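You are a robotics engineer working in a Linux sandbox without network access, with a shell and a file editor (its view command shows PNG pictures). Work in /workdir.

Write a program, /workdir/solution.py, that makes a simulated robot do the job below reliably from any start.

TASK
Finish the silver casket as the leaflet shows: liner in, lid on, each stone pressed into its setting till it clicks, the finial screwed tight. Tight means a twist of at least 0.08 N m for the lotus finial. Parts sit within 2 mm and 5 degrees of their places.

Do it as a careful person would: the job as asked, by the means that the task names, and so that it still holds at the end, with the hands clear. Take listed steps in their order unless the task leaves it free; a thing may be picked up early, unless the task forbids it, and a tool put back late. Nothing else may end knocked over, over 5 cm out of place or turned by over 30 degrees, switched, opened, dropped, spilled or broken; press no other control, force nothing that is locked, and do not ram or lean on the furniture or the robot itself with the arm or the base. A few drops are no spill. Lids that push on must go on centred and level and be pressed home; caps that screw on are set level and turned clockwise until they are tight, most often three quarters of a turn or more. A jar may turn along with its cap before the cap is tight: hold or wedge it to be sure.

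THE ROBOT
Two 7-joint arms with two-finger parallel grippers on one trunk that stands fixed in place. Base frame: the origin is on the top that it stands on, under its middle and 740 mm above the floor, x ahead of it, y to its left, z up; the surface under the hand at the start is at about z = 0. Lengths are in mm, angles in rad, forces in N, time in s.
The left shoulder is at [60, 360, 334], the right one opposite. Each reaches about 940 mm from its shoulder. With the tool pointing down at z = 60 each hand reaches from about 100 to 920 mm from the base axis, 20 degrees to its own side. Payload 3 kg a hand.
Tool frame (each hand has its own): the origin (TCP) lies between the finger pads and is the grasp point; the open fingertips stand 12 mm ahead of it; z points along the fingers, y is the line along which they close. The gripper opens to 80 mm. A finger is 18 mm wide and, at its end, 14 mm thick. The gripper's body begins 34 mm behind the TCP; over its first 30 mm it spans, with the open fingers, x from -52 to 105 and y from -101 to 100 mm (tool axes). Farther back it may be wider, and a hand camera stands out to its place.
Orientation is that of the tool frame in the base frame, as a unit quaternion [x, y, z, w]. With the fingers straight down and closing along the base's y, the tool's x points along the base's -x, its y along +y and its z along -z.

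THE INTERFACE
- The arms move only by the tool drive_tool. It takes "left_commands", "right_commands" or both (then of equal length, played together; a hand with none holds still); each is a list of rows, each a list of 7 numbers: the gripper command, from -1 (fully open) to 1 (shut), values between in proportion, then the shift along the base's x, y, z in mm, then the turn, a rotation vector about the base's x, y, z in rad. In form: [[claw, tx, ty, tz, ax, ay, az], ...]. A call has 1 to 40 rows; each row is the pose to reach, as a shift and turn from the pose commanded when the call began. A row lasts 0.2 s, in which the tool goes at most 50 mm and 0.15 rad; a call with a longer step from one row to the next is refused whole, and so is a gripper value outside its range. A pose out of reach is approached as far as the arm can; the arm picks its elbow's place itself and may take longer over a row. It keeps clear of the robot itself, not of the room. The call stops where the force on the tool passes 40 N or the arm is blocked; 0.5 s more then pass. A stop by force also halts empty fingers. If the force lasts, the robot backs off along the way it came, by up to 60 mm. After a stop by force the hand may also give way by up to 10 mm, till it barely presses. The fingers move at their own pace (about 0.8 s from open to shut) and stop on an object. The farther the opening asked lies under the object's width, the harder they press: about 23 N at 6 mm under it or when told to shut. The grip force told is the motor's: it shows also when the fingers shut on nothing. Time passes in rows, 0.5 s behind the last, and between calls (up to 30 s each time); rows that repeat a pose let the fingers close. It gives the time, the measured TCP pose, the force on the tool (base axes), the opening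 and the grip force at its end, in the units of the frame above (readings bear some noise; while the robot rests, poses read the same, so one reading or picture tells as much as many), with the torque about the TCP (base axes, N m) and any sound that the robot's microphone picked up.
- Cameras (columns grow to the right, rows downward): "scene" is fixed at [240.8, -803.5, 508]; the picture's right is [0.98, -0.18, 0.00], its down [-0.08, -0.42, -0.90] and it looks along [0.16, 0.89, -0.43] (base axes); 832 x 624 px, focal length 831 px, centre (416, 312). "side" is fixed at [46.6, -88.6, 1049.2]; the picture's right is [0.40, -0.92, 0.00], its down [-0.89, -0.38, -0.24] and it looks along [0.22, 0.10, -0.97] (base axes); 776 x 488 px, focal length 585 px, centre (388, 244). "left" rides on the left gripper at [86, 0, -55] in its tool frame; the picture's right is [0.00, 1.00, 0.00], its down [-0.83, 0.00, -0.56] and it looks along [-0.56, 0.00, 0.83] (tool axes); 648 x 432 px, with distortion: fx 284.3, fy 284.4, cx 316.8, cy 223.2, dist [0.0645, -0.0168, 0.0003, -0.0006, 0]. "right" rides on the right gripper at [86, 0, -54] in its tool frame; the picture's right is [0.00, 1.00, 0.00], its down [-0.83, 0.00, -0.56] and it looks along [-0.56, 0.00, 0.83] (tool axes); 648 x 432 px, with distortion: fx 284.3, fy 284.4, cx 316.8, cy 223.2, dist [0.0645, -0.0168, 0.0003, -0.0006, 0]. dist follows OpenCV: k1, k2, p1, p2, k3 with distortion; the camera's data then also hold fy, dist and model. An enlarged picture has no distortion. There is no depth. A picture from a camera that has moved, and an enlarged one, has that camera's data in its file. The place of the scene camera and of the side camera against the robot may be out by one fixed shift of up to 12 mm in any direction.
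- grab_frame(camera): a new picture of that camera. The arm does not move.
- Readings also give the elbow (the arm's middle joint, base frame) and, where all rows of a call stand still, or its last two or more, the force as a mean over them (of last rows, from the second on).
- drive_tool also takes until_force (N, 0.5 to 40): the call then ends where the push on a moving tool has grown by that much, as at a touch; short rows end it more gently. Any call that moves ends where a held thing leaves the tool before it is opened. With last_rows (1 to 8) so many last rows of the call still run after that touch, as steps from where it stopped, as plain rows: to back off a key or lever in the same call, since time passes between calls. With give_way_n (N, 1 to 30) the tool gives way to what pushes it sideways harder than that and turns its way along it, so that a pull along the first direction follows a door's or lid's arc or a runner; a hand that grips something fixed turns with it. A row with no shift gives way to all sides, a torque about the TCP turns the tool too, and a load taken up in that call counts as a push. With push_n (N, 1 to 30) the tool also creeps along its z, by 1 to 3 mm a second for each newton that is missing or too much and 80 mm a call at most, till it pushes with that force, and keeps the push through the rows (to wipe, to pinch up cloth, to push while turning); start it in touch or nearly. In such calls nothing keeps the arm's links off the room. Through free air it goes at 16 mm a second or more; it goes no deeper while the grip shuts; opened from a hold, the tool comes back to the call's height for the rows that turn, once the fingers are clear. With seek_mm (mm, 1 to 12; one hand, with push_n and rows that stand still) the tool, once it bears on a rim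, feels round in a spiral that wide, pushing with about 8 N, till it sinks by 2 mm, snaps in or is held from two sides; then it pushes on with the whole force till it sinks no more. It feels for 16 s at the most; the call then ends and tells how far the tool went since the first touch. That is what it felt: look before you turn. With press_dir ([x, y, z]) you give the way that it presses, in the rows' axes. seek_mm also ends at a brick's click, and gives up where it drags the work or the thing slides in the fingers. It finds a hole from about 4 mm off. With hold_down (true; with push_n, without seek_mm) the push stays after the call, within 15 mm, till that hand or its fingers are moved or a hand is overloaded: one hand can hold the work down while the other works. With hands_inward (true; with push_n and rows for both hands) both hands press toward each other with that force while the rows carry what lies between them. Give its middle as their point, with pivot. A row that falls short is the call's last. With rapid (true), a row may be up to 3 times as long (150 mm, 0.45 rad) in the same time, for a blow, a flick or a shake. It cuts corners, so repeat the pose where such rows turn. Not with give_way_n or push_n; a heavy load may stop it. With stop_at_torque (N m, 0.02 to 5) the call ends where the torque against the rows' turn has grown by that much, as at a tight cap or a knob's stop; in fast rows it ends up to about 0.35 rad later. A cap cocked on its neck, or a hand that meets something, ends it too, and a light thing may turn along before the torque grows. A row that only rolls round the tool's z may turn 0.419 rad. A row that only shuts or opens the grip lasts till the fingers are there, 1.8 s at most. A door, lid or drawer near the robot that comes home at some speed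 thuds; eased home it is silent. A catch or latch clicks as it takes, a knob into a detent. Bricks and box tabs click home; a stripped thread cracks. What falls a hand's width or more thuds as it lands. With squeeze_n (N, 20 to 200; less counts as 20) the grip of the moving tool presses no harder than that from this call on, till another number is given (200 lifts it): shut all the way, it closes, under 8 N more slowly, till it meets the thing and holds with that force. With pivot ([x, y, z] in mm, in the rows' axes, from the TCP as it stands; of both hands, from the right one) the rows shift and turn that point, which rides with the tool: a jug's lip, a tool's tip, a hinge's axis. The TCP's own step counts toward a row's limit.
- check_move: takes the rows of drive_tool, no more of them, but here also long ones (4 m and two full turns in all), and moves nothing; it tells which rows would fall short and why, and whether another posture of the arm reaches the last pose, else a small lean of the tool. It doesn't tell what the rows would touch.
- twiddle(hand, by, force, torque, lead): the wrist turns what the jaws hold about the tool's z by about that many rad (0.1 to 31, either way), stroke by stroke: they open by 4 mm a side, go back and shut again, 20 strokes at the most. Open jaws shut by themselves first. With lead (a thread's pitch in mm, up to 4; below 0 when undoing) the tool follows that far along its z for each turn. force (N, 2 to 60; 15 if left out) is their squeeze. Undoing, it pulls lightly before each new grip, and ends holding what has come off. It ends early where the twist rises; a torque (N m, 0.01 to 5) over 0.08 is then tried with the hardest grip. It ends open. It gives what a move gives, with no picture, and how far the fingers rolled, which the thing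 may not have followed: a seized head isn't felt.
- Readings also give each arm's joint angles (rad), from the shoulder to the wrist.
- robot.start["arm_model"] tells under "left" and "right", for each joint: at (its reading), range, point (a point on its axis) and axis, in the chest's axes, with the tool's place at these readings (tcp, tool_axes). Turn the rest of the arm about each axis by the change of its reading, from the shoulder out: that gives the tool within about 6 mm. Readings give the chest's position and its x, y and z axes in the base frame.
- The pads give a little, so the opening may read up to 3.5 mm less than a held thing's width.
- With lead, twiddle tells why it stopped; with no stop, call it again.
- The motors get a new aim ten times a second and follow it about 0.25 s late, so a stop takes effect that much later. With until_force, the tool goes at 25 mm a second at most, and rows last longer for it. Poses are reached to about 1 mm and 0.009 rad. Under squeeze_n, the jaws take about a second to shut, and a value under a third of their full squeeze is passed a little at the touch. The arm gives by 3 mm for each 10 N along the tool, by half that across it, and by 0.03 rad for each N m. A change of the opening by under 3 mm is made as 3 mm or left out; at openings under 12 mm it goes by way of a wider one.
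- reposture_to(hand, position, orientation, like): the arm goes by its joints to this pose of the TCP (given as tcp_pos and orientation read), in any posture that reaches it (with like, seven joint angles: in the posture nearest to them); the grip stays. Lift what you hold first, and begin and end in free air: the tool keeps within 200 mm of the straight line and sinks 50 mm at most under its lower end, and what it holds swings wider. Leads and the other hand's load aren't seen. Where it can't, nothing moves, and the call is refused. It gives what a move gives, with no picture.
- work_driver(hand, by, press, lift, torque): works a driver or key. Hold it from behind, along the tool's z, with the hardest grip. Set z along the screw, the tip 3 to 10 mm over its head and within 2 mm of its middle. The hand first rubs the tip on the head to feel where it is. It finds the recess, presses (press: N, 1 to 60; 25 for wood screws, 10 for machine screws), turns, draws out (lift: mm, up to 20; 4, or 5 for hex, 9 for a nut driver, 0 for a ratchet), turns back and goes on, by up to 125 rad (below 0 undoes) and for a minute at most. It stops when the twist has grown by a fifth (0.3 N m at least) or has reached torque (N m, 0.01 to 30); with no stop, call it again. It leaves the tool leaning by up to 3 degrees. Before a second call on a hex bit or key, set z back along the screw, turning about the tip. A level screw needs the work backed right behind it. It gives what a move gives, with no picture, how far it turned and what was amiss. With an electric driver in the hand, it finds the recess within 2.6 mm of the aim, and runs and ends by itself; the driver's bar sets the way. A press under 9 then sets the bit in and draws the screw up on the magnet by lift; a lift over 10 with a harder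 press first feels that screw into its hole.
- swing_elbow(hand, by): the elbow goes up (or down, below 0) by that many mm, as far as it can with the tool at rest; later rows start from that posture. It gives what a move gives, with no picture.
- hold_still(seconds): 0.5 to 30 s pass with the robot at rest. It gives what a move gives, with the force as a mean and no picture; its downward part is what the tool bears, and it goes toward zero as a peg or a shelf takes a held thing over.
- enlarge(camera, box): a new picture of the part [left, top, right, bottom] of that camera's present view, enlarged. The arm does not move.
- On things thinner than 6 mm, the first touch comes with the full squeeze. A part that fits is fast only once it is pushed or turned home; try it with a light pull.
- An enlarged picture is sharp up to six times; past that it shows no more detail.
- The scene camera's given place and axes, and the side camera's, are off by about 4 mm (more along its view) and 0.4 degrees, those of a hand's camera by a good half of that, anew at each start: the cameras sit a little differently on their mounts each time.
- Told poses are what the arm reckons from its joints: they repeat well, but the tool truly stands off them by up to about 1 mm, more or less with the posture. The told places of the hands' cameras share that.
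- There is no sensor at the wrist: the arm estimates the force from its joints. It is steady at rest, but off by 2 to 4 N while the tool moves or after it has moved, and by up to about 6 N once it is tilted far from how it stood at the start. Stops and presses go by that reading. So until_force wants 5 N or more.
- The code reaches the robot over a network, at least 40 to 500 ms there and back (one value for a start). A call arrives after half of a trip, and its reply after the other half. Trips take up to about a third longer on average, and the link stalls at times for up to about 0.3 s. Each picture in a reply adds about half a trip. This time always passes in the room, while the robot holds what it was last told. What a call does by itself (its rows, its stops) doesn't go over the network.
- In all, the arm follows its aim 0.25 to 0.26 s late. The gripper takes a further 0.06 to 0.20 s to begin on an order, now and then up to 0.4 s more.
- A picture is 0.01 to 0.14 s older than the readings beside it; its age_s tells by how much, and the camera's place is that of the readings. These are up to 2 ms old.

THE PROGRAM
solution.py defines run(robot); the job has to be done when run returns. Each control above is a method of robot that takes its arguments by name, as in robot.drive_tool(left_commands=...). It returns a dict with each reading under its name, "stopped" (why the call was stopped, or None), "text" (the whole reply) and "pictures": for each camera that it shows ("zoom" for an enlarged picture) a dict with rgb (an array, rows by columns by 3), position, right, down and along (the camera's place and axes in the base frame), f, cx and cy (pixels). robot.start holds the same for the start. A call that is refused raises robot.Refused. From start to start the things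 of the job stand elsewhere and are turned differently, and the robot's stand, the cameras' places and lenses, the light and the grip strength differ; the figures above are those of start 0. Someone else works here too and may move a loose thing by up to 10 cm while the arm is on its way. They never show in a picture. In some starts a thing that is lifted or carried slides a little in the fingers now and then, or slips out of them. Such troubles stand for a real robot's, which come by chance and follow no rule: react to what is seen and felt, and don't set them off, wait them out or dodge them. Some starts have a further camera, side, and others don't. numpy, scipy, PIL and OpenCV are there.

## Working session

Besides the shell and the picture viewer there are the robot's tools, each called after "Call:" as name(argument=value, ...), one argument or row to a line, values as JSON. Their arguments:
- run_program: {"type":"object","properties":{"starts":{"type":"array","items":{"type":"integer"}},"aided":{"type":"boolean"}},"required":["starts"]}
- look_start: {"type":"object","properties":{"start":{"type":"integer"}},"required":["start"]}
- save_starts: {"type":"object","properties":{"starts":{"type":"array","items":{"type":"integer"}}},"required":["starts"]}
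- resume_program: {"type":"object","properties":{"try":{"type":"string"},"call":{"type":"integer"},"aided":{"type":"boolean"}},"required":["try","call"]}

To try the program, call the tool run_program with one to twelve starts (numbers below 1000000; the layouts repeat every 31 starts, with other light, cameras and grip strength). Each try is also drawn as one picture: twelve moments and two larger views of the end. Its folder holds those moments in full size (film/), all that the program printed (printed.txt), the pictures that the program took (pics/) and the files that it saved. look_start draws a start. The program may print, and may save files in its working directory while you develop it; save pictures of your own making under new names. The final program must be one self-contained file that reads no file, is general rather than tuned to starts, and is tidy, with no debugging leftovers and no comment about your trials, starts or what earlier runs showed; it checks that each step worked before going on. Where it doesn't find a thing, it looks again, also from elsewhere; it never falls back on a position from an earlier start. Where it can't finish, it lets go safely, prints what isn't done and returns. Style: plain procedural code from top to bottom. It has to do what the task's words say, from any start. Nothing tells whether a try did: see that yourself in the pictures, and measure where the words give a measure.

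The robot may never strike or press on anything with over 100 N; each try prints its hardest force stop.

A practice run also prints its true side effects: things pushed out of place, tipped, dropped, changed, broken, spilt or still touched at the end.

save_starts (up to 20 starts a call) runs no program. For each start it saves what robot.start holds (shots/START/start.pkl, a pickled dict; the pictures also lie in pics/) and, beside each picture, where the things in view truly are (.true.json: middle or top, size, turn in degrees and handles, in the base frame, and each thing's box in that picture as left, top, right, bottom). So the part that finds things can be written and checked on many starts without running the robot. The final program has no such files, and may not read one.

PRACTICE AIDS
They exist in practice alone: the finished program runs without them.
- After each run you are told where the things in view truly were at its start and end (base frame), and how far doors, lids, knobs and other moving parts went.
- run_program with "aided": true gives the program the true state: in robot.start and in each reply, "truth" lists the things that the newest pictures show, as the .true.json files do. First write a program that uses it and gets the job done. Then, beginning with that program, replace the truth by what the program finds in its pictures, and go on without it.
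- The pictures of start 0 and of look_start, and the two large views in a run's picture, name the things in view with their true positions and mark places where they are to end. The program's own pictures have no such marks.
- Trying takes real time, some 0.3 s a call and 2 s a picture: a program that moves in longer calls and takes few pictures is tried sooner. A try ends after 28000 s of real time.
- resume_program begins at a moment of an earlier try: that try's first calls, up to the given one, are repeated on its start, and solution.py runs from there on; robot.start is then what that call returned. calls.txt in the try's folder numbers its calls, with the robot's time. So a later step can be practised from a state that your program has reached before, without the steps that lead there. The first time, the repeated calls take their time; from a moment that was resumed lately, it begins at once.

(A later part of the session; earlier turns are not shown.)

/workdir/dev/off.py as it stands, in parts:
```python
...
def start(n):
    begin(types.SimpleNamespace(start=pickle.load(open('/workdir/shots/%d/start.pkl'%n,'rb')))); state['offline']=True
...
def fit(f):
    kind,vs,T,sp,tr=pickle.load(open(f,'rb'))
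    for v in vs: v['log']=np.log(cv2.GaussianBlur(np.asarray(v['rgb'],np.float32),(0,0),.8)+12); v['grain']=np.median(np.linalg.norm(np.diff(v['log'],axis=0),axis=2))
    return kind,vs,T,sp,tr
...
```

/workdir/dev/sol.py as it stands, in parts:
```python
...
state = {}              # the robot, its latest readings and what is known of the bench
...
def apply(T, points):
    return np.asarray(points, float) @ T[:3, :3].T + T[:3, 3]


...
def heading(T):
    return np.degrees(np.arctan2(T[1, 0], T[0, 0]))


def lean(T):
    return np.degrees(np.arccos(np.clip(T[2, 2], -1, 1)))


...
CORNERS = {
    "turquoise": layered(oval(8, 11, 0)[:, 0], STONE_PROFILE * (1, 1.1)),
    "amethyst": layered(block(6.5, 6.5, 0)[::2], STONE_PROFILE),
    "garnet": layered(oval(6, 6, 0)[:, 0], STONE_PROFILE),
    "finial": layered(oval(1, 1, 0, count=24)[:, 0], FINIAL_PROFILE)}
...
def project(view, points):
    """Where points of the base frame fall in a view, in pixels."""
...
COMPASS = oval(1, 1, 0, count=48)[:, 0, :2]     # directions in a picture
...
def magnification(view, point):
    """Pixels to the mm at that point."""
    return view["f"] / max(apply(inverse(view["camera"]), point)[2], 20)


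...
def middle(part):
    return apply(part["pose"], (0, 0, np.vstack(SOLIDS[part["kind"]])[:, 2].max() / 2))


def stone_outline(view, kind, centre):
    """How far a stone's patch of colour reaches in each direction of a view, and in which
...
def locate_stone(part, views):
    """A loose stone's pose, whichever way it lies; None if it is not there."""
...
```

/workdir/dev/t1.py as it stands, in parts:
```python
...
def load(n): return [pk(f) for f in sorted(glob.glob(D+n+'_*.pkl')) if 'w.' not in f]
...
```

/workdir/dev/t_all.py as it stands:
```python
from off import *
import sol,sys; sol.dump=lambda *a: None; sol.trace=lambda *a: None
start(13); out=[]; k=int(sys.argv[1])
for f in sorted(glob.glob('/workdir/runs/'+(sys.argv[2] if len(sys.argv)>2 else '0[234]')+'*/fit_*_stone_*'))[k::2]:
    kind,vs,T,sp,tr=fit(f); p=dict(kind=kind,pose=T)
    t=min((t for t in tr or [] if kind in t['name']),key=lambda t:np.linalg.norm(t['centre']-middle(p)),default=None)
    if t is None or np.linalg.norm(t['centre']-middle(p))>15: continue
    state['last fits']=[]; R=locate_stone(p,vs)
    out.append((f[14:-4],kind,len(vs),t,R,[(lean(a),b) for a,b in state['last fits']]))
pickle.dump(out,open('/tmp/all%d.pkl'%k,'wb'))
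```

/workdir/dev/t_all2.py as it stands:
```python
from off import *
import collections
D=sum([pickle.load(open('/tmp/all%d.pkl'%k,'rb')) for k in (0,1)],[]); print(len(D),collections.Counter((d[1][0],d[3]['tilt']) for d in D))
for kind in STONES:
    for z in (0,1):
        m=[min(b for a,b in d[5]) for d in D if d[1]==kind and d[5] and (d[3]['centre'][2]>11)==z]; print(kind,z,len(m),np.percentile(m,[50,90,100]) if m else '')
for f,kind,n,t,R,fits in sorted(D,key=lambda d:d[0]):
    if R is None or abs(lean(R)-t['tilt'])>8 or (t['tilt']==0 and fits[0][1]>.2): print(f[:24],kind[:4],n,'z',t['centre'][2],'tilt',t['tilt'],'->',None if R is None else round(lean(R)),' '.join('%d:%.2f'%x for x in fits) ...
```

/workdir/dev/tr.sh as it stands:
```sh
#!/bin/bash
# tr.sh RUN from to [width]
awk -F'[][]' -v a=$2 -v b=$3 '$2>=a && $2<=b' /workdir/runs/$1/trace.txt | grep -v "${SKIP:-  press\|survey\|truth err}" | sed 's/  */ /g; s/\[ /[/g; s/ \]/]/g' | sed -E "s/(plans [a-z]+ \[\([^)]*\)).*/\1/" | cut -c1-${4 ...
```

Call:
run_program(
  starts=[0,31,13,44,75,7,29,28,59,25],
  aided=true,
)

```text
start 0: the program ran to its end; ended at 353 s after 275 calls; force stops 0; side effects: none; picture: runs/029_start0/film.png
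truly, at the start (base frame, mm): velvet liner middle [398.0, 268.0, 14.0], turned -57.0 degrees; casket lid middle [68.0, 142.0, 16.0], turned 178.0 degrees; oval turquoise middle [261.0, -146.0, 14.0], turned -81.0 degrees; oval turquoise middle [335.0, -256.0, 5.0], turned -69.0 degrees; square amethyst middle [92.0, -72.0, 5.0], turned -76.0 degrees; square amethyst middle [365.0, -56.0, 5.0], turned -150.0 degrees; round garnet middle [411.0, 11.0, 5.0], turned 170.0 degrees; round garnet middle [370.0, -3.0, 5.0], turned 136.0 degrees; round garnet middle [154.0, 54.0, 5.0], turned 59.0 degrees; round garnet middle [176.0, -38.0, 5.0], turned 106.0 degrees; lotus finial middle [138.0, -94.0, 11.0], turned 11.0 degrees; leaflet middle [583.0, -44.0, 133.0], turned -84.0 degrees; leaflet middle [564.0, -560.0, 133.0], turned -90.0 degrees; teal-stone link middle [353.0, -392.0, 25.0], turned -90.0 degrees; sorting board middle [295.0, -162.0, 4.0], turned -90.0 degrees; teal-stone link middle [293.0, -392.0, 25.0], turned -90.0 degrees
truly, at the end (base frame, mm): velvet liner middle [398.0, 268.0, 14.0], turned -57.0 degrees; casket lid middle [68.0, 142.0, 16.0], turned 178.0 degrees; oval turquoise middle [261.0, -146.0, 14.0], turned -81.0 degrees; oval turquoise middle [335.0, -256.0, 5.0], turned -69.0 degrees; square amethyst middle [92.0, -72.0, 5.0], turned -76.0 degrees; square amethyst middle [365.0, -56.0, 5.0], turned -150.0 degrees; round garnet middle [424.0, -48.0, 5.0], turned 171.0 degrees; round garnet middle [370.0, -3.0, 5.0], turned 136.0 degrees; round garnet middle [154.0, 54.0, 5.0], turned 59.0 degrees; round garnet middle [176.0, -38.0, 5.0], turned 106.0 degrees; lotus finial middle [138.0, -94.0, 11.0], turned 11.0 degrees; silver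 casket middle [263.0, 10.0, 32.0], turned -90.0 degrees; sorting board middle [295.0, -162.0, 4.0], turned -90.0 degrees; teal-stone link middle [233.0, -392.0, 25.0], turned -90.0 degrees; teal-stone link middle [293.0, -392.0, 25.0], turned -90.0 degrees; link rest middle [290.0, -392.0, 7.0], turned -90.0 degrees

start 31: the program ran to its end; ended at 379 s after 286 calls; force stops 0; side effects: none; picture: runs/029_start31/film.png
truly, at the start (base frame, mm): velvet liner middle [398.0, 268.0, 14.0], turned -57.0 degrees; casket lid middle [68.0, 142.0, 16.0], turned 178.0 degrees; oval turquoise middle [261.0, -146.0, 14.0], turned -81.0 degrees; oval turquoise middle [335.0, -256.0, 5.0], turned -69.0 degrees; square amethyst middle [92.0, -72.0, 5.0], turned -76.0 degrees; square amethyst middle [365.0, -56.0, 5.0], turned -150.0 degrees; round garnet middle [411.0, 11.0, 5.0], turned 170.0 degrees; round garnet middle [370.0, -3.0, 5.0], turned 136.0 degrees; round garnet middle [154.0, 54.0, 5.0], turned 59.0 degrees; round garnet middle [176.0, -38.0, 5.0], turned 106.0 degrees; lotus finial middle [138.0, -94.0, 11.0], turned 11.0 degrees; leaflet middle [583.0, -44.0, 133.0], turned -84.0 degrees; silver casket middle [263.0, 10.0, 32.0], turned -90.0 degrees; sorting board middle [295.0, -162.0, 4.0], turned -90.0 degrees; teal-stone link middle [353.0, -392.0, 25.0], turned -90.0 degrees; teal-stone link middle [293.0, -392.0, 25.0], turned -90.0 degrees
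truly, at the end (base frame, mm): velvet liner middle [398.0, 268.0, 14.0], turned -57.0 degrees; casket lid middle [68.0, 142.0, 16.0], turned 178.0 degrees; oval turquoise middle [261.0, -146.0, 14.0], turned -81.0 degrees; oval turquoise middle [335.0, -256.0, 5.0], turned -69.0 degrees; square amethyst middle [92.0, -72.0, 5.0], turned -76.0 degrees; square amethyst middle [365.0, -56.0, 5.0], turned -150.0 degrees; round garnet middle [411.0, 11.0, 5.0], turned 170.0 degrees; round garnet middle [370.0, -3.0, 5.0], turned 136.0 degrees; round garnet middle [154.0, 54.0, 5.0], turned 59.0 degrees; round garnet middle [176.0, -38.0, 5.0], turned 106.0 degrees; lotus finial middle [138.0, -94.0, 11.0], turned 11.0 degrees; silver casket middle [263.0, 10.0, 32.0], turned -90.0 degrees; sorting board middle [295.0, -162.0, 4.0], turned -90.0 degrees; teal-stone link middle [233.0, -392.0, 25.0], turned -90.0 degrees; teal-stone link middle [293.0, -392.0, 25.0], turned -90.0 degrees; link rest middle [290.0, -392.0, 7.0], turned -90.0 degrees

start 13: the program ran to its end; ended at 404 s after 275 calls; force stops 0; side effects: none; picture: runs/029_start13/film.png
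truly, at the start (base frame, mm): velvet liner middle [255.0, 202.0, 14.0], turned 5.0 degrees; casket lid middle [46.0, 164.0, 16.0], turned 140.0 degrees; oval turquoise middle [245.0, -315.0, 6.0], turned 152.0 degrees; oval turquoise middle [265.0, -234.0, 14.0], turned 165.0 degrees; square amethyst middle [335.0, -206.0, 5.0], turned -153.0 degrees; square amethyst middle [248.0, -168.0, 13.0], turned 125.0 degrees; round garnet middle [83.0, -126.0, 5.0], turned 81.0 degrees; round garnet middle [393.0, -208.0, 5.0], turned 65.0 degrees; round garnet middle [359.0, -225.0, 5.0], turned -83.0 degrees; round garnet middle [167.0, -154.0, 13.0], turned 124.0 degrees; lotus finial middle [376.0, -67.0, 11.0], turned -43.0 degrees; leaflet middle [557.0, 76.0, 133.0], turned -92.0 degrees; leaflet middle [514.0, -560.0, 133.0], turned -90.0 degrees; teal-stone link middle [303.0, -392.0, 25.0], turned -90.0 degrees; teal-stone link middle [243.0, -392.0, 25.0], turned -90.0 degrees; link rest middle [240.0, -392.0, 7.0], turned -90.0 degrees
truly, at the end (base frame, mm): velvet liner middle [255.0, 202.0, 14.0], turned 5.0 degrees; casket lid middle [46.0, 164.0, 16.0], turned 140.0 degrees; oval turquoise middle [245.0, -315.0, 6.0], turned 152.0 degrees; oval turquoise middle [265.0, -234.0, 14.0], turned 165.0 degrees; square amethyst middle [336.0, -294.0, 5.0], turned -170.0 degrees; square amethyst middle [248.0, -168.0, 13.0], turned 125.0 degrees; round garnet middle [83.0, -126.0, 5.0], turned 81.0 degrees; round garnet middle [393.0, -208.0, 5.0], turned 65.0 degrees; round garnet middle [359.0, -225.0, 5.0], turned -83.0 degrees; round garnet middle [167.0, -154.0, 13.0], turned 124.0 degrees; lotus finial middle [376.0, -67.0, 11.0], turned -43.0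 degrees; sorting board middle [233.0, -175.0, 4.0], turned -90.0 degrees; silver casket middle [213.0, 10.0, 32.0], turned -90.0 degrees; teal-stone link middle [243.0, -392.0, 25.0], turned -90.0 degrees; link rest middle [240.0, -392.0, 7.0], turned -90.0 degrees; teal-stone link middle [303.0, -392.0, 25.0], turned -90.0 degrees

start 44: the program ran to its end; ended at 333 s after 257 calls; force stops 0; side effects: none; picture: runs/029_start44/film.png
truly, at the start (base frame, mm): velvet liner middle [255.0, 202.0, 14.0], turned 5.0 degrees; casket lid middle [47.0, 164.0, 16.0], turned 140.0 degrees; oval turquoise middle [244.0, -315.0, 6.0], turned 152.0 degrees; oval turquoise middle [265.0, -234.0, 14.0], turned 165.0 degrees; square amethyst middle [335.0, -206.0, 5.0], turned -153.0 degrees; square amethyst middle [248.0, -168.0, 13.0], turned 125.0 degrees; round garnet middle [83.0, -126.0, 5.0], turned 81.0 degrees; round garnet middle [393.0, -208.0, 5.0], turned 65.0 degrees; round garnet middle [359.0, -225.0, 5.0], turned -83.0 degrees; round garnet middle [167.0, -154.0, 13.0], turned 124.0 degrees; lotus finial middle [376.0, -67.0, 11.0], turned -43.0 degrees; leaflet middle [557.0, 76.0, 133.0], turned -92.0 degrees; leaflet middle [514.0, -560.0, 133.0], turned -90.0 degrees; teal-stone link middle [303.0, -392.0, 25.0], turned -90.0 degrees; teal-stone link middle [243.0, -392.0, 25.0], turned -90.0 degrees; link rest middle [240.0, -392.0, 7.0], turned -90.0 degrees
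truly, at the end (base frame, mm): velvet liner middle [255.0, 202.0, 14.0], turned 5.0 degrees; casket lid middle [47.0, 164.0, 16.0], turned 140.0 degrees; oval turquoise middle [244.0, -315.0, 6.0], turned 152.0 degrees; oval turquoise middle [265.0, -234.0, 14.0], turned 165.0 degrees; square amethyst middle [335.0, -206.0, 5.0], turned -153.0 degrees; square amethyst middle [248.0, -168.0, 13.0], turned 125.0 degrees; round garnet middle [83.0, -126.0, 5.0], turned 81.0 degrees; round garnet middle [439.0, -156.0, 5.0], turned 68.0 degrees; round garnet middle [359.0, -225.0, 5.0], turned -83.0 degrees; round garnet middle [167.0, -154.0, 13.0], turned 124.0 degrees; lotus finial middle [376.0, -67.0, 11.0], turned -43.0 degrees; sorting board middle [233.0, -175.0, 4.0], turned -90.0 degrees; silver casket middle [213.0, 10.0, 32.0], turned -90.0 degrees; teal-stone link middle [243.0, -392.0, 25.0], turned -90.0 degrees; link rest middle [240.0, -392.0, 7.0], turned -90.0 degrees; teal-stone link middle [303.0, -392.0, 25.0], turned -90.0 degrees

start 75: the program ran to its end; ended at 280 s after 254 calls; force stops 0; side effects: none; picture: runs/029_start75/film.png
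truly, at the start (base frame, mm): velvet liner middle [255.0, 202.0, 14.0], turned 5.0 degrees; casket lid middle [46.0, 164.0, 16.0], turned 140.0 degrees; oval turquoise middle [245.0, -315.0, 6.0], turned 152.0 degrees; oval turquoise middle [265.0, -234.0, 14.0], turned 165.0 degrees; square amethyst middle [335.0, -206.0, 5.0], turned -153.0 degrees; square amethyst middle [248.0, -168.0, 13.0], turned 125.0 degrees; round garnet middle [83.0, -126.0, 5.0], turned 81.0 degrees; round garnet middle [393.0, -208.0, 5.0], turned 65.0 degrees; round garnet middle [359.0, -225.0, 5.0], turned -83.0 degrees; round garnet middle [167.0, -154.0, 13.0], turned 124.0 degrees; lotus finial middle [376.0, -67.0, 11.0], turned -43.0 degrees; leaflet middle [557.0, 76.0, 133.0], turned -92.0 degrees; teal-stone link middle [303.0, -392.0, 25.0], turned -90.0 degrees; leaflet middle [514.0, -560.0, 133.0], turned -90.0 degrees; teal-stone link middle [243.0, -392.0, 25.0], turned -90.0 degrees; link rest middle [240.0, -392.0, 7.0], turned -90.0 degrees
truly, at the end (base frame, mm): velvet liner middle [255.0, 202.0, 14.0], turned 5.0 degrees; casket lid middle [46.0, 164.0, 16.0], turned 140.0 degrees; oval turquoise middle [245.0, -315.0, 6.0], turned 152.0 degrees; oval turquoise middle [265.0, -234.0, 14.0], turned 165.0 degrees; square amethyst middle [333.0, -280.0, 5.0], turned 89.0 degrees; square amethyst middle [248.0, -168.0, 13.0], turned 125.0 degrees; round garnet middle [83.0, -126.0, 5.0], turned 81.0 degrees; round garnet middle [393.0, -208.0, 5.0], turned 65.0 degrees; round garnet middle [359.0, -225.0, 5.0], turned -83.0 degrees; round garnet middle [167.0, -154.0, 13.0], turned 124.0 degrees; lotus finial middle [376.0, -67.0, 11.0], turned -43.0 degrees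; sorting board middle [233.0, -175.0, 4.0], turned -90.0 degrees; silver casket middle [213.0, 10.0, 32.0], turned -90.0 degrees; teal-stone link middle [243.0, -392.0, 25.0], turned -90.0 degrees; link rest middle [240.0, -392.0, 7.0], turned -90.0 degrees; teal-stone link middle [303.0, -392.0, 25.0], turned -90.0 degrees

start 7: the program ran to its end; ended at 379 s after 334 calls; force stops 0; side effects: none; picture: runs/029_start7/film.png
truly, at the start (base frame, mm): velvet liner middle [79.0, 176.0, 14.0], turned -54.0 degrees; casket lid middle [267.0, 350.0, 16.0], turned 95.0 degrees; oval turquoise middle [285.0, 224.0, 6.0], turned 64.0 degrees; oval turquoise middle [290.0, -119.0, 14.0], turned 146.0 degrees; square amethyst middle [239.0, -136.0, 13.0], turned -154.0 degrees; square amethyst middle [419.0, 128.0, 5.0], turned -81.0 degrees; round garnet middle [178.0, 19.0, 5.0], turned -62.0 degrees; round garnet middle [353.0, 135.0, 5.0], turned 148.0 degrees; round garnet middle [405.0, -223.0, 5.0], turned 59.0 degrees; round garnet middle [316.0, -28.0, 6.0], turned -74.0 degrees; lotus finial middle [425.0, -15.0, 11.0], turned 71.0 degrees; leaflet middle [581.0, 81.0, 133.0], turned -88.0 degrees; leaflet middle [564.0, -460.0, 133.0], turned -90.0 degrees; silver casket middle [263.0, 110.0, 32.0], turned -90.0 degrees; teal-stone link middle [353.0, -292.0, 25.0], turned -90.0 degrees; teal-stone link middle [293.0, -292.0, 25.0], turned -90.0 degrees
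truly, at the end (base frame, mm): velvet liner middle [79.0, 176.0, 14.0], turned -54.0 degrees; casket lid middle [267.0, 350.0, 16.0], turned 95.0 degrees; oval turquoise middle [285.0, 224.0, 6.0], turned 64.0 degrees; oval turquoise middle [290.0, -119.0, 14.0], turned 146.0 degrees; square amethyst middle [239.0, -136.0, 13.0], turned -154.0 degrees; square amethyst middle [419.0, 128.0, 5.0], turned -81.0 degrees; round garnet middle [178.0, 19.0, 5.0], turned -62.0 degrees; round garnet middle [353.0, 135.0, 5.0], turned 148.0 degrees; round garnet middle [405.0, -223.0, 5.0], turned 59.0 degrees; round garnet middle [316.0, -28.0, 6.0], turned -74.0 degrees; lotus finial middle [425.0, -15.0, 11.0], turned 71.0 degrees; sorting board middle [223.0, -99.0, 4.0], turned -75.0 degrees; teal-stone link middle [233.0, -292.0, 25.0], turned -90.0 degrees; teal-stone link middle [293.0, -292.0, 25.0], turned -90.0 degrees; silver casket middle [263.0, 110.0, 32.0], turned -90.0 degrees; link rest middle [290.0, -292.0, 7.0], turned -90.0 degrees

start 29: the program ran to its end; ended at 438 s after 335 calls; force stops 0; side effects: none; picture: runs/029_start29/film.png
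truly, at the start (base frame, mm): velvet liner middle [132.0, 50.0, 14.0], turned -107.0 degrees; casket lid middle [333.0, 319.0, 16.0], turned -84.0 degrees; oval turquoise middle [133.0, 165.0, 6.0], turned 15.0 degrees; oval turquoise middle [239.0, -218.0, 6.0], turned 17.0 degrees; square amethyst middle [367.0, 78.0, 5.0], turned 156.0 degrees; square amethyst middle [90.0, -123.0, 5.0], turned -96.0 degrees; round garnet middle [27.0, -99.0, 5.0], turned -108.0 degrees; round garnet middle [193.0, -149.0, 6.0], turned 58.0 degrees; round garnet middle [357.0, 118.0, 5.0], turned 75.0 degrees; round garnet middle [418.0, -224.0, 5.0], turned -96.0 degrees; lotus finial middle [293.0, 208.0, 11.0], turned 65.0 degrees; leaflet middle [570.0, 47.0, 133.0], turned -74.0 degrees; leaflet middle [594.0, 730.0, 133.0], turned -90.0 degrees; hand file middle [309.0, 584.0, 8.0], turned 8.0 degrees; sorting board middle [300.0, -135.0, 4.0], turned -97.0 degrees; silver casket middle [263.0, 60.0, 32.0], turned -90.0 degrees
truly, at the end (base frame, mm): velvet liner middle [132.0, 50.0, 14.0], turned -107.0 degrees; casket lid middle [333.0, 319.0, 16.0], turned -84.0 degrees; oval turquoise middle [133.0, 165.0, 6.0], turned 15.0 degrees; oval turquoise middle [239.0, -218.0, 6.0], turned 17.0 degrees; square amethyst middle [367.0, 78.0, 5.0], turned 156.0 degrees; square amethyst middle [90.0, -123.0, 5.0], turned -96.0 degrees; round garnet middle [27.0, -99.0, 5.0], turned -108.0 degrees; round garnet middle [193.0, -149.0, 6.0], turned 58.0 degrees; round garnet middle [357.0, 118.0, 5.0], turned 75.0 degrees; round garnet middle [376.0, -258.0, 5.0], turned -109.0 degrees; lotus finial middle [293.0, 208.0, 11.0], turned 65.0 degrees; sorting board middle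 [300.0, -135.0, 4.0], turned -97.0 degrees; silver casket middle [263.0, 60.0, 32.0], turned -90.0 degrees; teal-stone link middle [233.0, -342.0, 25.0], turned -90.0 degrees; teal-stone link middle [293.0, -342.0, 25.0], turned -90.0 degrees; link rest middle [290.0, -342.0, 7.0], turned -90.0 degrees

start 28: the program ran to its end; ended at 354 s after 266 calls; force stops 0; side effects: none; picture: runs/029_start28/film.png
truly, at the start (base frame, mm): velvet liner middle [425.0, 551.0, 14.0], turned -83.0 degrees; casket lid middle [102.0, 658.0, 16.0], turned 80.0 degrees; oval turquoise middle [345.0, 194.0, 10.0], turned 154.0 degrees; oval turquoise middle [252.0, 335.0, 14.0], turned 168.0 degrees; square amethyst middle [64.0, 217.0, 5.0], turned -44.0 degrees; square amethyst middle [383.0, 427.0, 5.0], turned 18.0 degrees; round garnet middle [454.0, 464.0, 5.0], turned -174.0 degrees; round garnet middle [417.0, 454.0, 5.0], turned -27.0 degrees; round garnet middle [167.0, 518.0, 5.0], turned 29.0 degrees; round garnet middle [260.0, 136.0, 5.0], turned -163.0 degrees; lotus finial middle [392.0, 156.0, 11.0], turned 21.0 degrees; leaflet middle [564.0, -110.0, 133.0], turned -90.0 degrees; teal-stone link middle [353.0, 58.0, 25.0], turned -90.0 degrees; leaflet middle [600.0, 369.0, 133.0], turned -88.0 degrees; teal-stone link middle [293.0, 58.0, 25.0], turned -90.0 degrees; silver casket middle [263.0, 460.0, 32.0], turned -90.0 degrees
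truly, at the end (base frame, mm): velvet liner middle [425.0, 551.0, 14.0], turned -83.0 degrees; casket lid middle [102.0, 658.0, 16.0], turned 80.0 degrees; oval turquoise middle [345.0, 194.0, 10.0], turned 154.0 degrees; oval turquoise middle [252.0, 335.0, 14.0], turned 168.0 degrees; square amethyst middle [64.0, 217.0, 5.0], turned -44.0 degrees; square amethyst middle [383.0, 427.0, 5.0], turned 18.0 degrees; round garnet middle [454.0, 464.0, 5.0], turned -174.0 degrees; round garnet middle [417.0, 454.0, 5.0], turned -27.0 degrees; round garnet middle [167.0, 518.0, 5.0], turned 29.0 degrees; round garnet middle [260.0, 136.0, 5.0], turned -163.0 degrees; lotus finial middle [392.0, 156.0, 11.0], turned 21.0 degrees; silver casket middle [263.0, 460.0, 32.0], turned -90.0 degrees; leaflet middle [603.0, 369.0, 133.0], turned -89.0 degrees; sorting board middle [283.0, 275.0, 4.0], turned -90.0 degrees; teal-stone link middle [353.0, 58.0, 25.0], turned -90.0 degrees; teal-stone link middle [293.0, 58.0, 25.0], turned -90.0 degrees

start 59: the program ran to its end; ended at 341 s after 267 calls; force stops 0; side effects: none; picture: runs/029_start59/film.png
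truly, at the start (base frame, mm): velvet liner middle [425.0, 551.0, 14.0], turned -83.0 degrees; casket lid middle [101.0, 658.0, 16.0], turned 80.0 degrees; oval turquoise middle [345.0, 195.0, 10.0], turned 154.0 degrees; oval turquoise middle [252.0, 335.0, 14.0], turned 168.0 degrees; square amethyst middle [64.0, 217.0, 5.0], turned -44.0 degrees; square amethyst middle [383.0, 427.0, 5.0], turned 18.0 degrees; round garnet middle [454.0, 464.0, 5.0], turned -174.0 degrees; round garnet middle [417.0, 454.0, 5.0], turned -27.0 degrees; round garnet middle [167.0, 518.0, 5.0], turned 29.0 degrees; round garnet middle [260.0, 136.0, 5.0], turned -163.0 degrees; lotus finial middle [392.0, 156.0, 11.0], turned 21.0 degrees; silver casket middle [263.0, 460.0, 32.0], turned -90.0 degrees; leaflet middle [564.0, -110.0, 133.0], turned -90.0 degrees; leaflet middle [600.0, 369.0, 133.0], turned -88.0 degrees; teal-stone link middle [353.0, 58.0, 25.0], turned -90.0 degrees; sorting board middle [283.0, 275.0, 4.0], turned -90.0 degrees
truly, at the end (base frame, mm): velvet liner middle [425.0, 551.0, 14.0], turned -83.0 degrees; casket lid middle [101.0, 658.0, 16.0], turned 80.0 degrees; oval turquoise middle [345.0, 195.0, 10.0], turned 154.0 degrees; oval turquoise middle [252.0, 335.0, 14.0], turned 168.0 degrees; square amethyst middle [64.0, 217.0, 5.0], turned -44.0 degrees; square amethyst middle [383.0, 427.0, 5.0], turned 18.0 degrees; round garnet middle [454.0, 464.0, 5.0], turned -174.0 degrees; round garnet middle [417.0, 454.0, 5.0], turned -27.0 degrees; round garnet middle [167.0, 518.0, 5.0], turned 29.0 degrees; round garnet middle [260.0, 136.0, 5.0], turned -163.0 degrees; lotus finial middle [392.0, 156.0, 11.0], turned 21.0 degrees; silver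 casket middle [263.0, 460.0, 32.0], turned -90.0 degrees; sorting board middle [283.0, 275.0, 4.0], turned -90.0 degrees

start 25: the program ran to its end; ended at 280 s after 175 calls; force stops 0; side effects: none; picture: runs/029_start25/film.png
truly, at the start (base frame, mm): velvet liner middle [401.0, 204.0, 14.0], turned -93.0 degrees; casket lid middle [322.0, 333.0, 16.0], turned 180.0 degrees; oval turquoise middle [213.0, 290.0, 6.0], turned -113.0 degrees; oval turquoise middle [424.0, 95.0, 6.0], turned -167.0 degrees; square amethyst middle [360.0, 112.0, 5.0], turned 155.0 degrees; square amethyst middle [93.0, -113.0, 5.0], turned 81.0 degrees; round garnet middle [26.0, 91.0, 5.0], turned 37.0 degrees; round garnet middle [150.0, 130.0, 5.0], turned -116.0 degrees; round garnet middle [354.0, 80.0, 5.0], turned 33.0 degrees; round garnet middle [352.0, -138.0, 5.0], turned -96.0 degrees; lotus finial middle [240.0, -96.0, 19.0], turned 165.0 degrees; leaflet middle [583.0, 240.0, 133.0], turned -91.0 degrees; hand file middle [309.0, 684.0, 8.0], turned 8.0 degrees
truly, at the end (base frame, mm): velvet liner middle [401.0, 204.0, 14.0], turned -93.0 degrees; casket lid middle [322.0, 333.0, 16.0], turned 180.0 degrees; oval turquoise middle [213.0, 290.0, 6.0], turned -113.0 degrees; oval turquoise middle [424.0, 95.0, 6.0], turned -167.0 degrees; square amethyst middle [360.0, 112.0, 5.0], turned 155.0 degrees; square amethyst middle [93.0, -113.0, 5.0], turned 81.0 degrees; round garnet middle [26.0, 91.0, 5.0], turned 37.0 degrees; round garnet middle [150.0, 130.0, 5.0], turned -116.0 degrees; round garnet middle [352.0, -138.0, 5.0], turned -96.0 degrees; lotus finial middle [240.0, -96.0, 19.0], turned 165.0 degrees; teal-stone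 link middle [353.0, -242.0, 25.0], turned -90.0 degrees; teal-stone link middle [293.0, -242.0, 25.0], turned -90.0 degrees; link rest middle [290.0, -242.0, 7.0], turned -90.0 degrees; teal-stone link middle [233.0, -242.0, 25.0], turned -90.0 degrees; sorting board middle [283.0, -25.0, 4.0], turned -90.0 degrees; leaflet middle [564.0, -410.0, 133.0], turned -90.0 degrees
```

```bash
cd /workdir; SKIP="survey\|truth err\|scores" dev/tr.sh 029_start28 90 400 150 | sed -E 's/floor [0-9]+ \[\(0, /[(/' | head -40; grep -c "visited" runs/029*/trace.txt; grep -h "!!\|fell short" runs/029*/trace.txt | cut -c1-160 | head -20
```

```text
[96] swivel right reposture_to [342.1 194. 150.] [1.48 0.49 -0.41 1.93 0.27 0.77 1.66]
[107] stone turquoise [344.62 195.02 5.47 128.51 0.13] [(0.45), (177, 0.46), (90, 0.54), (25, 0.34), (155, 0.35)]
[107] visited turquoise right True slants [12, 61, 41]
[123] stone turquoise [344.04 198.32 5.07 -23.16 36.48] [(0.39), (177, 0.35), (88, 0.39), (36, 0.16), (144, 0.16)]
[123] visited turquoise right True slants [11, 59, 39]
[139] stone turquoise [345.41 196.61 4.98 -24.31 29.99] [(0.44), (175, 0.4), (90, 0.41), (30, 0.18), (152, 0.21)]
[139] visited turquoise right True slants [12, 59, 40]
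[143] swivel right reposture_to [344.6 194. 150.] [0.85 0.89 0.14 1.21 0.35 1.72 0.58]
[146] cannot reach right [380.07 279.15 59.71] row 1 (row 1: the arm is stretched; short by 46.0 mm and 0.0 rad; no clear posture reaches the last pos
[146] cannot reach right [408.48 288.78 89.71] row 1 (row 1: the arm is stretched; short by 70.0 mm and 0.0 rad; no clear posture reaches the last pos
[146] cannot reach right [351.65 269.52 59.71] row 1 (row 1: the arm is stretched; short by 24.0 mm and 0.0 rad; no clear posture reaches the last pos
[154] stone turquoise [344.96 195.32 4.22 -24.24 0.03] [(0.33), (179, 0.38), (90, 0.48), (10, 0.32), (159, 0.36)]
[154] visited turquoise right True slants [5, 25, 7]
[170] stone turquoise [344.1 195.11 5.38 5.93 0.06] [(0.43), (179, 0.46), (90, 0.47), (31, 0.34), (148, 0.36)]
[170] visited turquoise right True slants [36, 66, 60]
[186] stone turquoise [345.36 197.33 4.19 -26.73 28.05] [(0.31), (178, 0.28), (87, 0.39), (28, 0.16), (153, 0.17)]
[186] visited turquoise right True slants [2, 43, 25]
[191] no clear swing right [170. -760. 430.] 360
[214] stone turquoise [345.38 195.29 5.56 -25.38 0.] [(0.35), (179, 0.39), (90, 0.51), (24, 0.3), (156, 0.32)]
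[214] visited turquoise left True slants [8, 37, 2]
[219] no clear swing right [297.96 376.57 150.] 360
[236] stone turquoise [252.36 334.61 7.37 169.95 0.13] [(0.29), (177, 0.3), (89, 0.37), (79, 0.36), (107, 0.36)]
[236] visited turquoise right True slants [8, 29, 19]
[254] shape finial [407.19 160.69 9.68 -163.83 89.03] [0.7, 0.71]
[254] visited finial right True slants [7, 36, 3]
[262] no clear swing right [170. -760. 430.] 360
[266] swivel right drive_tool [430.8 -249.8 430.1] [0.84 -1.13 -0.72 2.9 -1.19 0.41 -2.5]
[272] swivel right reposture_to [430.9 -250. 430.2] [0.3 -0.55 -0.01 2.35 -0. 1.33 0.29]
[290] stone garnet [454.06 465.36 0.28 -15.37 0.05] [(0.13), (179, 0.15), (89, 0.24), (17, 0.15), (162, 0.18)]
[290] visited garnet left True slants [10, 40, 39]
[313] stone garnet [258.67 134.16 -0.8 -136.67 0.01] [(0.18), (179, 0.22), (90, 0.28), (2, 0.19), (175, 0.22)]
[313] visited garnet right True slants [12, 59, 40]
[336] stone amethyst [382.89 427.78 0.28 -72.31 0.04] [(0.1), (179, 0.14), (90, 0.47), (0, 0.11), (179, 0.14)]
[336] visited amethyst left True slants [40, 62, 62]
[353] stone garnet [418.28 455.14 -0.04 -0.63 0.04] [(0.11), (179, 0.13), (88, 0.29), (67, 0.24), (113, 0.23)]
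[353] visited garnet left True slants [6, 28, 17]
runs/029_start0/trace.txt:15
runs/029_start13/trace.txt:15
runs/029_start25/trace.txt:8
runs/029_start28/trace.txt:13
runs/029_start29/trace.txt:14
runs/029_start31/trace.txt:15
runs/029_start44/trace.txt:15
runs/029_start59/trace.txt:14
runs/029_start7/trace.txt:15
runs/029_start75/trace.txt:14
[3] move fell short left [430. 250. 430.] 7.13 0.26 True
```

```bash
cd /workdir/dev; sed -i "s#runs/0\[23\]\*/fit#runs/'+(sys.argv[2] if len(sys.argv)>2 else '0[234]')+'*/fit#" t_all.py; (python3 t_all.py 0 029 & python3 t_all.py 1 029; wait); python3 t_all2.py | cut -c1-130 | head -60
```

```text
111 Counter({('g', 0): 33, ('a', 0): 15, ('t', 176): 14, ('t', 0): 14, ('t', 31): 14, ('g', 94): 14, ('a', 180): 7})
turquoise 0 34 [0.21 0.3  0.34]
turquoise 1 8 [0.3  0.33 0.38]
amethyst 0 18 [0.13 0.2  0.24]
amethyst 1 4 [0.24 0.26 0.26]
garnet 0 44 [0.13 0.19 0.24]
garnet 1 3 [0.21 0.24 0.25]
029_start0/fit_0104_002_ turq 3 z 5.0 tilt 176 -> 0 0:0.28 177:0.26 89:0.38 17:0.27 164:0.27
029_start0/fit_0117_003_ turq 3 z 5.0 tilt 176 -> 0 0:0.31 178:0.30 88:0.42 9:0.30 172:0.29
029_start0/fit_0129_004_ turq 3 z 5.0 tilt 176 -> 0 0:0.26 177:0.25 88:0.39 4:0.25 175:0.24
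029_start0/fit_0150_005_ turq 3 z 5.0 tilt 176 -> 0 0:0.33 179:0.30 91:0.43 32:0.31 152:0.30
029_start0/fit_0165_006_ turq 3 z 5.0 tilt 176 -> 0 0:0.29 177:0.26 88:0.33 16:0.24 166:0.22
029_start0/fit_0184_007_ turq 3 z 5.0 tilt 176 -> 0 0:0.30 179:0.27 89:0.40 13:0.28 169:0.27
029_start0/fit_0335_015_ turq 3 z 14.0 tilt 0 -> 0 0:0.38 179:0.41 90:0.42 74:0.42 106:0.40
029_start13/fit_0325_012 turq 3 z 14.0 tilt 0 -> 0 0:0.29 177:0.31 89:0.38 7:0.27 171:0.29
029_start13/fit_0382_015 garn 3 z 13.0 tilt 0 -> 0 0:0.22 179:0.23 89:0.29 8:0.20 172:0.23
029_start25/fit_0153_003 garn 3 z 5.0 tilt 0 -> 0 0:0.21 178:0.24 90:0.32 4:0.20 175:0.23
029_start28/fit_0106_002 turq 3 z 10.0 tilt 31 -> 0 0:0.45 176:0.46 89:0.54 25:0.34 154:0.35
029_start28/fit_0153_005 turq 3 z 10.0 tilt 31 -> 0 0:0.33 178:0.38 89:0.48 10:0.32 159:0.36
029_start28/fit_0169_006 turq 3 z 10.0 tilt 31 -> 0 0:0.43 179:0.46 90:0.47 31:0.34 148:0.36
029_start28/fit_0214_008 turq 3 z 10.0 tilt 31 -> 0 0:0.35 179:0.39 89:0.51 24:0.30 155:0.32
029_start28/fit_0236_009 turq 3 z 14.0 tilt 0 -> 0 0:0.29 177:0.30 89:0.37 79:0.36 107:0.36
029_start31/fit_0105_002 turq 3 z 5.0 tilt 176 -> 0 0:0.24 177:0.21 89:0.39 5:0.22 175:0.20
029_start31/fit_0122_003 turq 3 z 5.0 tilt 176 -> 0 0:0.26 177:0.23 88:0.37 15:0.22 172:0.20
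029_start31/fit_0133_004 turq 3 z 5.0 tilt 176 -> 0 0:0.26 177:0.23 88:0.37 12:0.23 171:0.21
029_start31/fit_0164_005 turq 3 z 5.0 tilt 176 -> 0 0:0.26 179:0.24 89:0.41 21:0.27 179:0.24
029_start31/fit_0182_006 turq 3 z 5.0 tilt 176 -> 0 0:0.27 176:0.25 89:0.40 42:0.32 172:0.22
029_start31/fit_0206_007 turq 3 z 5.0 tilt 176 -> 0 0:0.23 178:0.22 88:0.41 10:0.23 176:0.22
029_start31/fit_0274_010 turq 3 z 14.0 tilt 0 -> 0 0:0.31 179:0.32 88:0.41 77:0.37 114:0.40
029_start44/fit_0103_002 amet 3 z 5.0 tilt 180 -> 0 0:0.21 178:0.21 85:0.42 6:0.19 122:0.24
029_start44/fit_0116_003 amet 3 z 5.0 tilt 180 -> 0 0:0.17 178:0.15 86:0.42 4:0.15 120:0.21
029_start44/fit_0134_004 amet 3 z 5.0 tilt 180 -> 0 0:0.17 179:0.16 86:0.46 0:0.17 179:0.16
029_start44/fit_0151_005 amet 3 z 5.0 tilt 180 -> 0 0:0.28 178:0.24 91:0.50 12:0.25 169:0.23
029_start44/fit_0211_009 garn 3 z 5.0 tilt 0 -> 0 0:0.24 178:0.26 91:0.30 54:0.28 137:0.30
029_start44/fit_0300_014 turq 3 z 14.0 tilt 0 -> 0 0:0.21 179:0.24 87:0.39 61:0.32 119:0.32
029_start44/fit_0317_015 garn 3 z 13.0 tilt 0 -> 0 0:0.28 178:0.30 89:0.32 10:0.25 169:0.28
029_start44/fit_0332_016 amet 3 z 13.0 tilt 0 -> 0 0:0.30 179:0.31 89:0.53 35:0.26 147:0.27
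029_start59/fit_0123_003 turq 3 z 10.0 tilt 31 -> 0 0:0.36 176:0.33 88:0.35 42:0.23 137:0.23
029_start59/fit_0156_005 turq 3 z 10.0 tilt 31 -> 0 0:0.32 179:0.36 90:0.48 21:0.30 158:0.33
029_start59/fit_0202_008 turq 2 z 10.0 tilt 31 -> 0 0:0.24 179:0.30 89:0.49 47:0.35 148:0.34
029_start59/fit_0218_009 turq 3 z 14.0 tilt 0 -> 0 0:0.31 177:0.31 88:0.40 69:0.40 114:0.40
029_start59/fit_0287_012 amet 3 z 5.0 tilt 0 -> 0 0:0.25 179:0.24 89:0.52 0:0.25 178:0.24
029_start7/fit_0123_004_ turq 3 z 14.0 tilt 0 -> 0 0:0.26 178:0.27 88:0.40 65:0.36 115:0.36
029_start7/fit_0303_016_ amet 3 z 13.0 tilt 0 -> 0 0:0.26 178:0.28 90:0.52 45:0.33 174:0.27
029_start75/fit_0192_009 garn 3 z 5.0 tilt 0 -> 0 0:0.21 179:0.23 89:0.28 8:0.19 172:0.23
029_start75/fit_0207_010 turq 3 z 14.0 tilt 0 -> 0 0:0.31 176:0.30 88:0.40 70:0.37 110:0.37
029_start75/fit_0249_013 garn 3 z 13.0 tilt 0 -> 0 0:0.24 179:0.25 89:0.33 11:0.21 168:0.24
029_start75/fit_0279_015 amet 3 z 13.0 tilt 0 -> 0 0:0.22 179:0.24 89:0.49 0:0.23 179:0.24
```

```bash
cd /workdir/dev; python3 - <<'E'
from off import *
for f in sorted(glob.glob('/workdir/runs/029_start28/fit_*')):
    tr=pickle.load(open(f,'rb'))[4]; l=[(t['centre'],t['yaw']) for t in tr or [] if t['name']=='leaflet' and t['centre'][1]>0]
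    if l: print(f[-30:],l)
E
cat > t_st.py <<'E'
from off import *
import sol,sys; sol.dump=lambda *a: None
start(13); tiles=[]; N=230
for f in sys.argv[1:]:
    f=glob.glob('/workdir/runs/%s*_stone_*'%f)[0]
    kind,vs,T,sp,tr=fit(f); p=dict(kind=kind,pose=T); t=min((t for t in tr if kind in t['name']),key=lambda t:np.linalg.norm(t['centre']-middle(p)),default=dict(centre=middle(p),tilt=None,yaw=heading(T),size=None))
    R=locate_stone(p,vs); print(t['centre'],t['tilt'],t['yaw'],t['size'])
    os_=[stone_outline(v,kind,middle(p)) for v in vs]
    U=min((F[0] for F in state['last fits']),key=lambda U:abs(lean(U)-t['tilt']))
    for v,o in zip(vs,os_):
        c=project(v,apply(U,(0,0,5))); r=int((14 if kind=='turquoise' else 11)*magnification(v,U[:3,3])); k=N/(2*r)
        im=cv2.resize(cv2.getRectSubPix(v['rgb'][:,:,::-1].copy(),(2*r,2*r),tuple(map(float,c))),(N,N),interpolation=cv2.INTER_CUBIC); im=(255*(im/255)**.65).astype(np.uint8)
        M=lambda u:tuple(int(x) for x in ((u-c)*k+N/2-.5)*8)
        P=project(v,apply(U,CORNERS[kind])).astype(np.float32)
        for u in cv2.convexHull(P)[:,0]: cv2.circle(im,M(u),9,(0,0,255) if kind!='garnet' else (0,255,0),-1,cv2.LINE_AA,3)
        if o:
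            for i in range(48): cv2.circle(im,M(np.linalg.solve(COMPASS[[i,i-1]],o['reach'][[i,i-1]])),7,(0,255,255),-1,cv2.LINE_AA,3)
        tiles.append(im)
tiles+=[0*tiles[0]]*(-len(tiles)%6)
cv2.imwrite('/workdir/v/a.png',np.vstack([np.hstack(tiles[i:i+6]) for i in range(0,len(tiles),6)]))
E
python3 t_st.py 029_start0/fit_0104 029_start31/fit_0105 029_start0/fit_0335 029_start7/fit_0123 029_start28/fit_0106 029_start28/fit_0123 029_start44/fit_0103 029_start44/fit_0332 2>&1 | cut -c1-170 | tail -16
```

```text
/fit_0084_001_shape_casket.pkl [([600.0, 369.0, 133.0], -88.0)]
/fit_0290_011_stone_garnet.pkl [([603.0, 369.0, 133.0], -89.0)]
it_0336_013_stone_amethyst.pkl [([603.0, 369.0, 133.0], -89.0)]
/fit_0353_014_stone_garnet.pkl [([603.0, 369.0, 133.0], -89.0)]
[0] stone turquoise [ 335.86 -257.05    2.04  111.1     0.18] floor 0 [(0, 0.28), (177, 0.26), (89, 0.38), (17, 0.27), (164, 0.27)]
[335.0, -256.0, 5.0] 176 -69.0 [16.0, 22.0, 11.0]
[0] stone turquoise [ 333.86 -254.31    1.69  112.54    0.16] floor 0 [(0, 0.24), (178, 0.21), (89, 0.39), (5, 0.22), (175, 0.2)]
[335.0, -256.0, 5.0] 176 -69.0 [16.0, 22.0, 11.0]
[0] stone turquoise [ 261.12 -148.01    9.9    97.87    0.03] floor 12 [(0, 0.38), (180, 0.41), (90, 0.42), (75, 0.42), (106, 0.4)]
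[261.0, -146.0, 14.0] 0 -81.0 [16.0, 22.0, 11.0]
[0] stone turquoise [ 291.3  -119.22    7.88  -33.14    0.1 ] floor 8 [(0, 0.26), (179, 0.27), (89, 0.4), (66, 0.36), (116, 0.36)]
[290.0, -119.0, 14.0] 0 146.0 [16.0, 22.0, 11.0]
[0] stone turquoise [344.62 195.02   5.47 128.51   0.13] floor 8 [(0, 0.45), (177, 0.46), (90, 0.54), (25, 0.34), (155, 0.35)]
[345.0, 194.0, 10.0] 31 154.0 [16.0, 22.0, 11.0]
[0] stone turquoise [344.04 198.32   5.07 -23.16  36.48] floor 0 [(0, 0.39), (177, 0.35), (88, 0.39), (36, 0.16), (144, 0.16)]
[345.0, 194.0, 10.0] 31 154.0 [16.0, 22.0, 11.0]
[0] stone amethyst [ 334.58 -206.11    1.73   27.46    0.1 ] floor 0 [(0, 0.21), (179, 0.21), (86, 0.42), (7, 0.19), (122, 0.24)]
[335.0, -206.0, 5.0] 180 -153.0 [13.0, 13.0, 10.0]
[0] stone amethyst [ 248.01 -168.25    8.2    35.27    0.04] floor 8 [(0, 0.3), (180, 0.31), (90, 0.53), (35, 0.26), (148, 0.27)]
[248.0, -168.0, 13.0] 0 125.0 [13.0, 13.0, 10.0]
```

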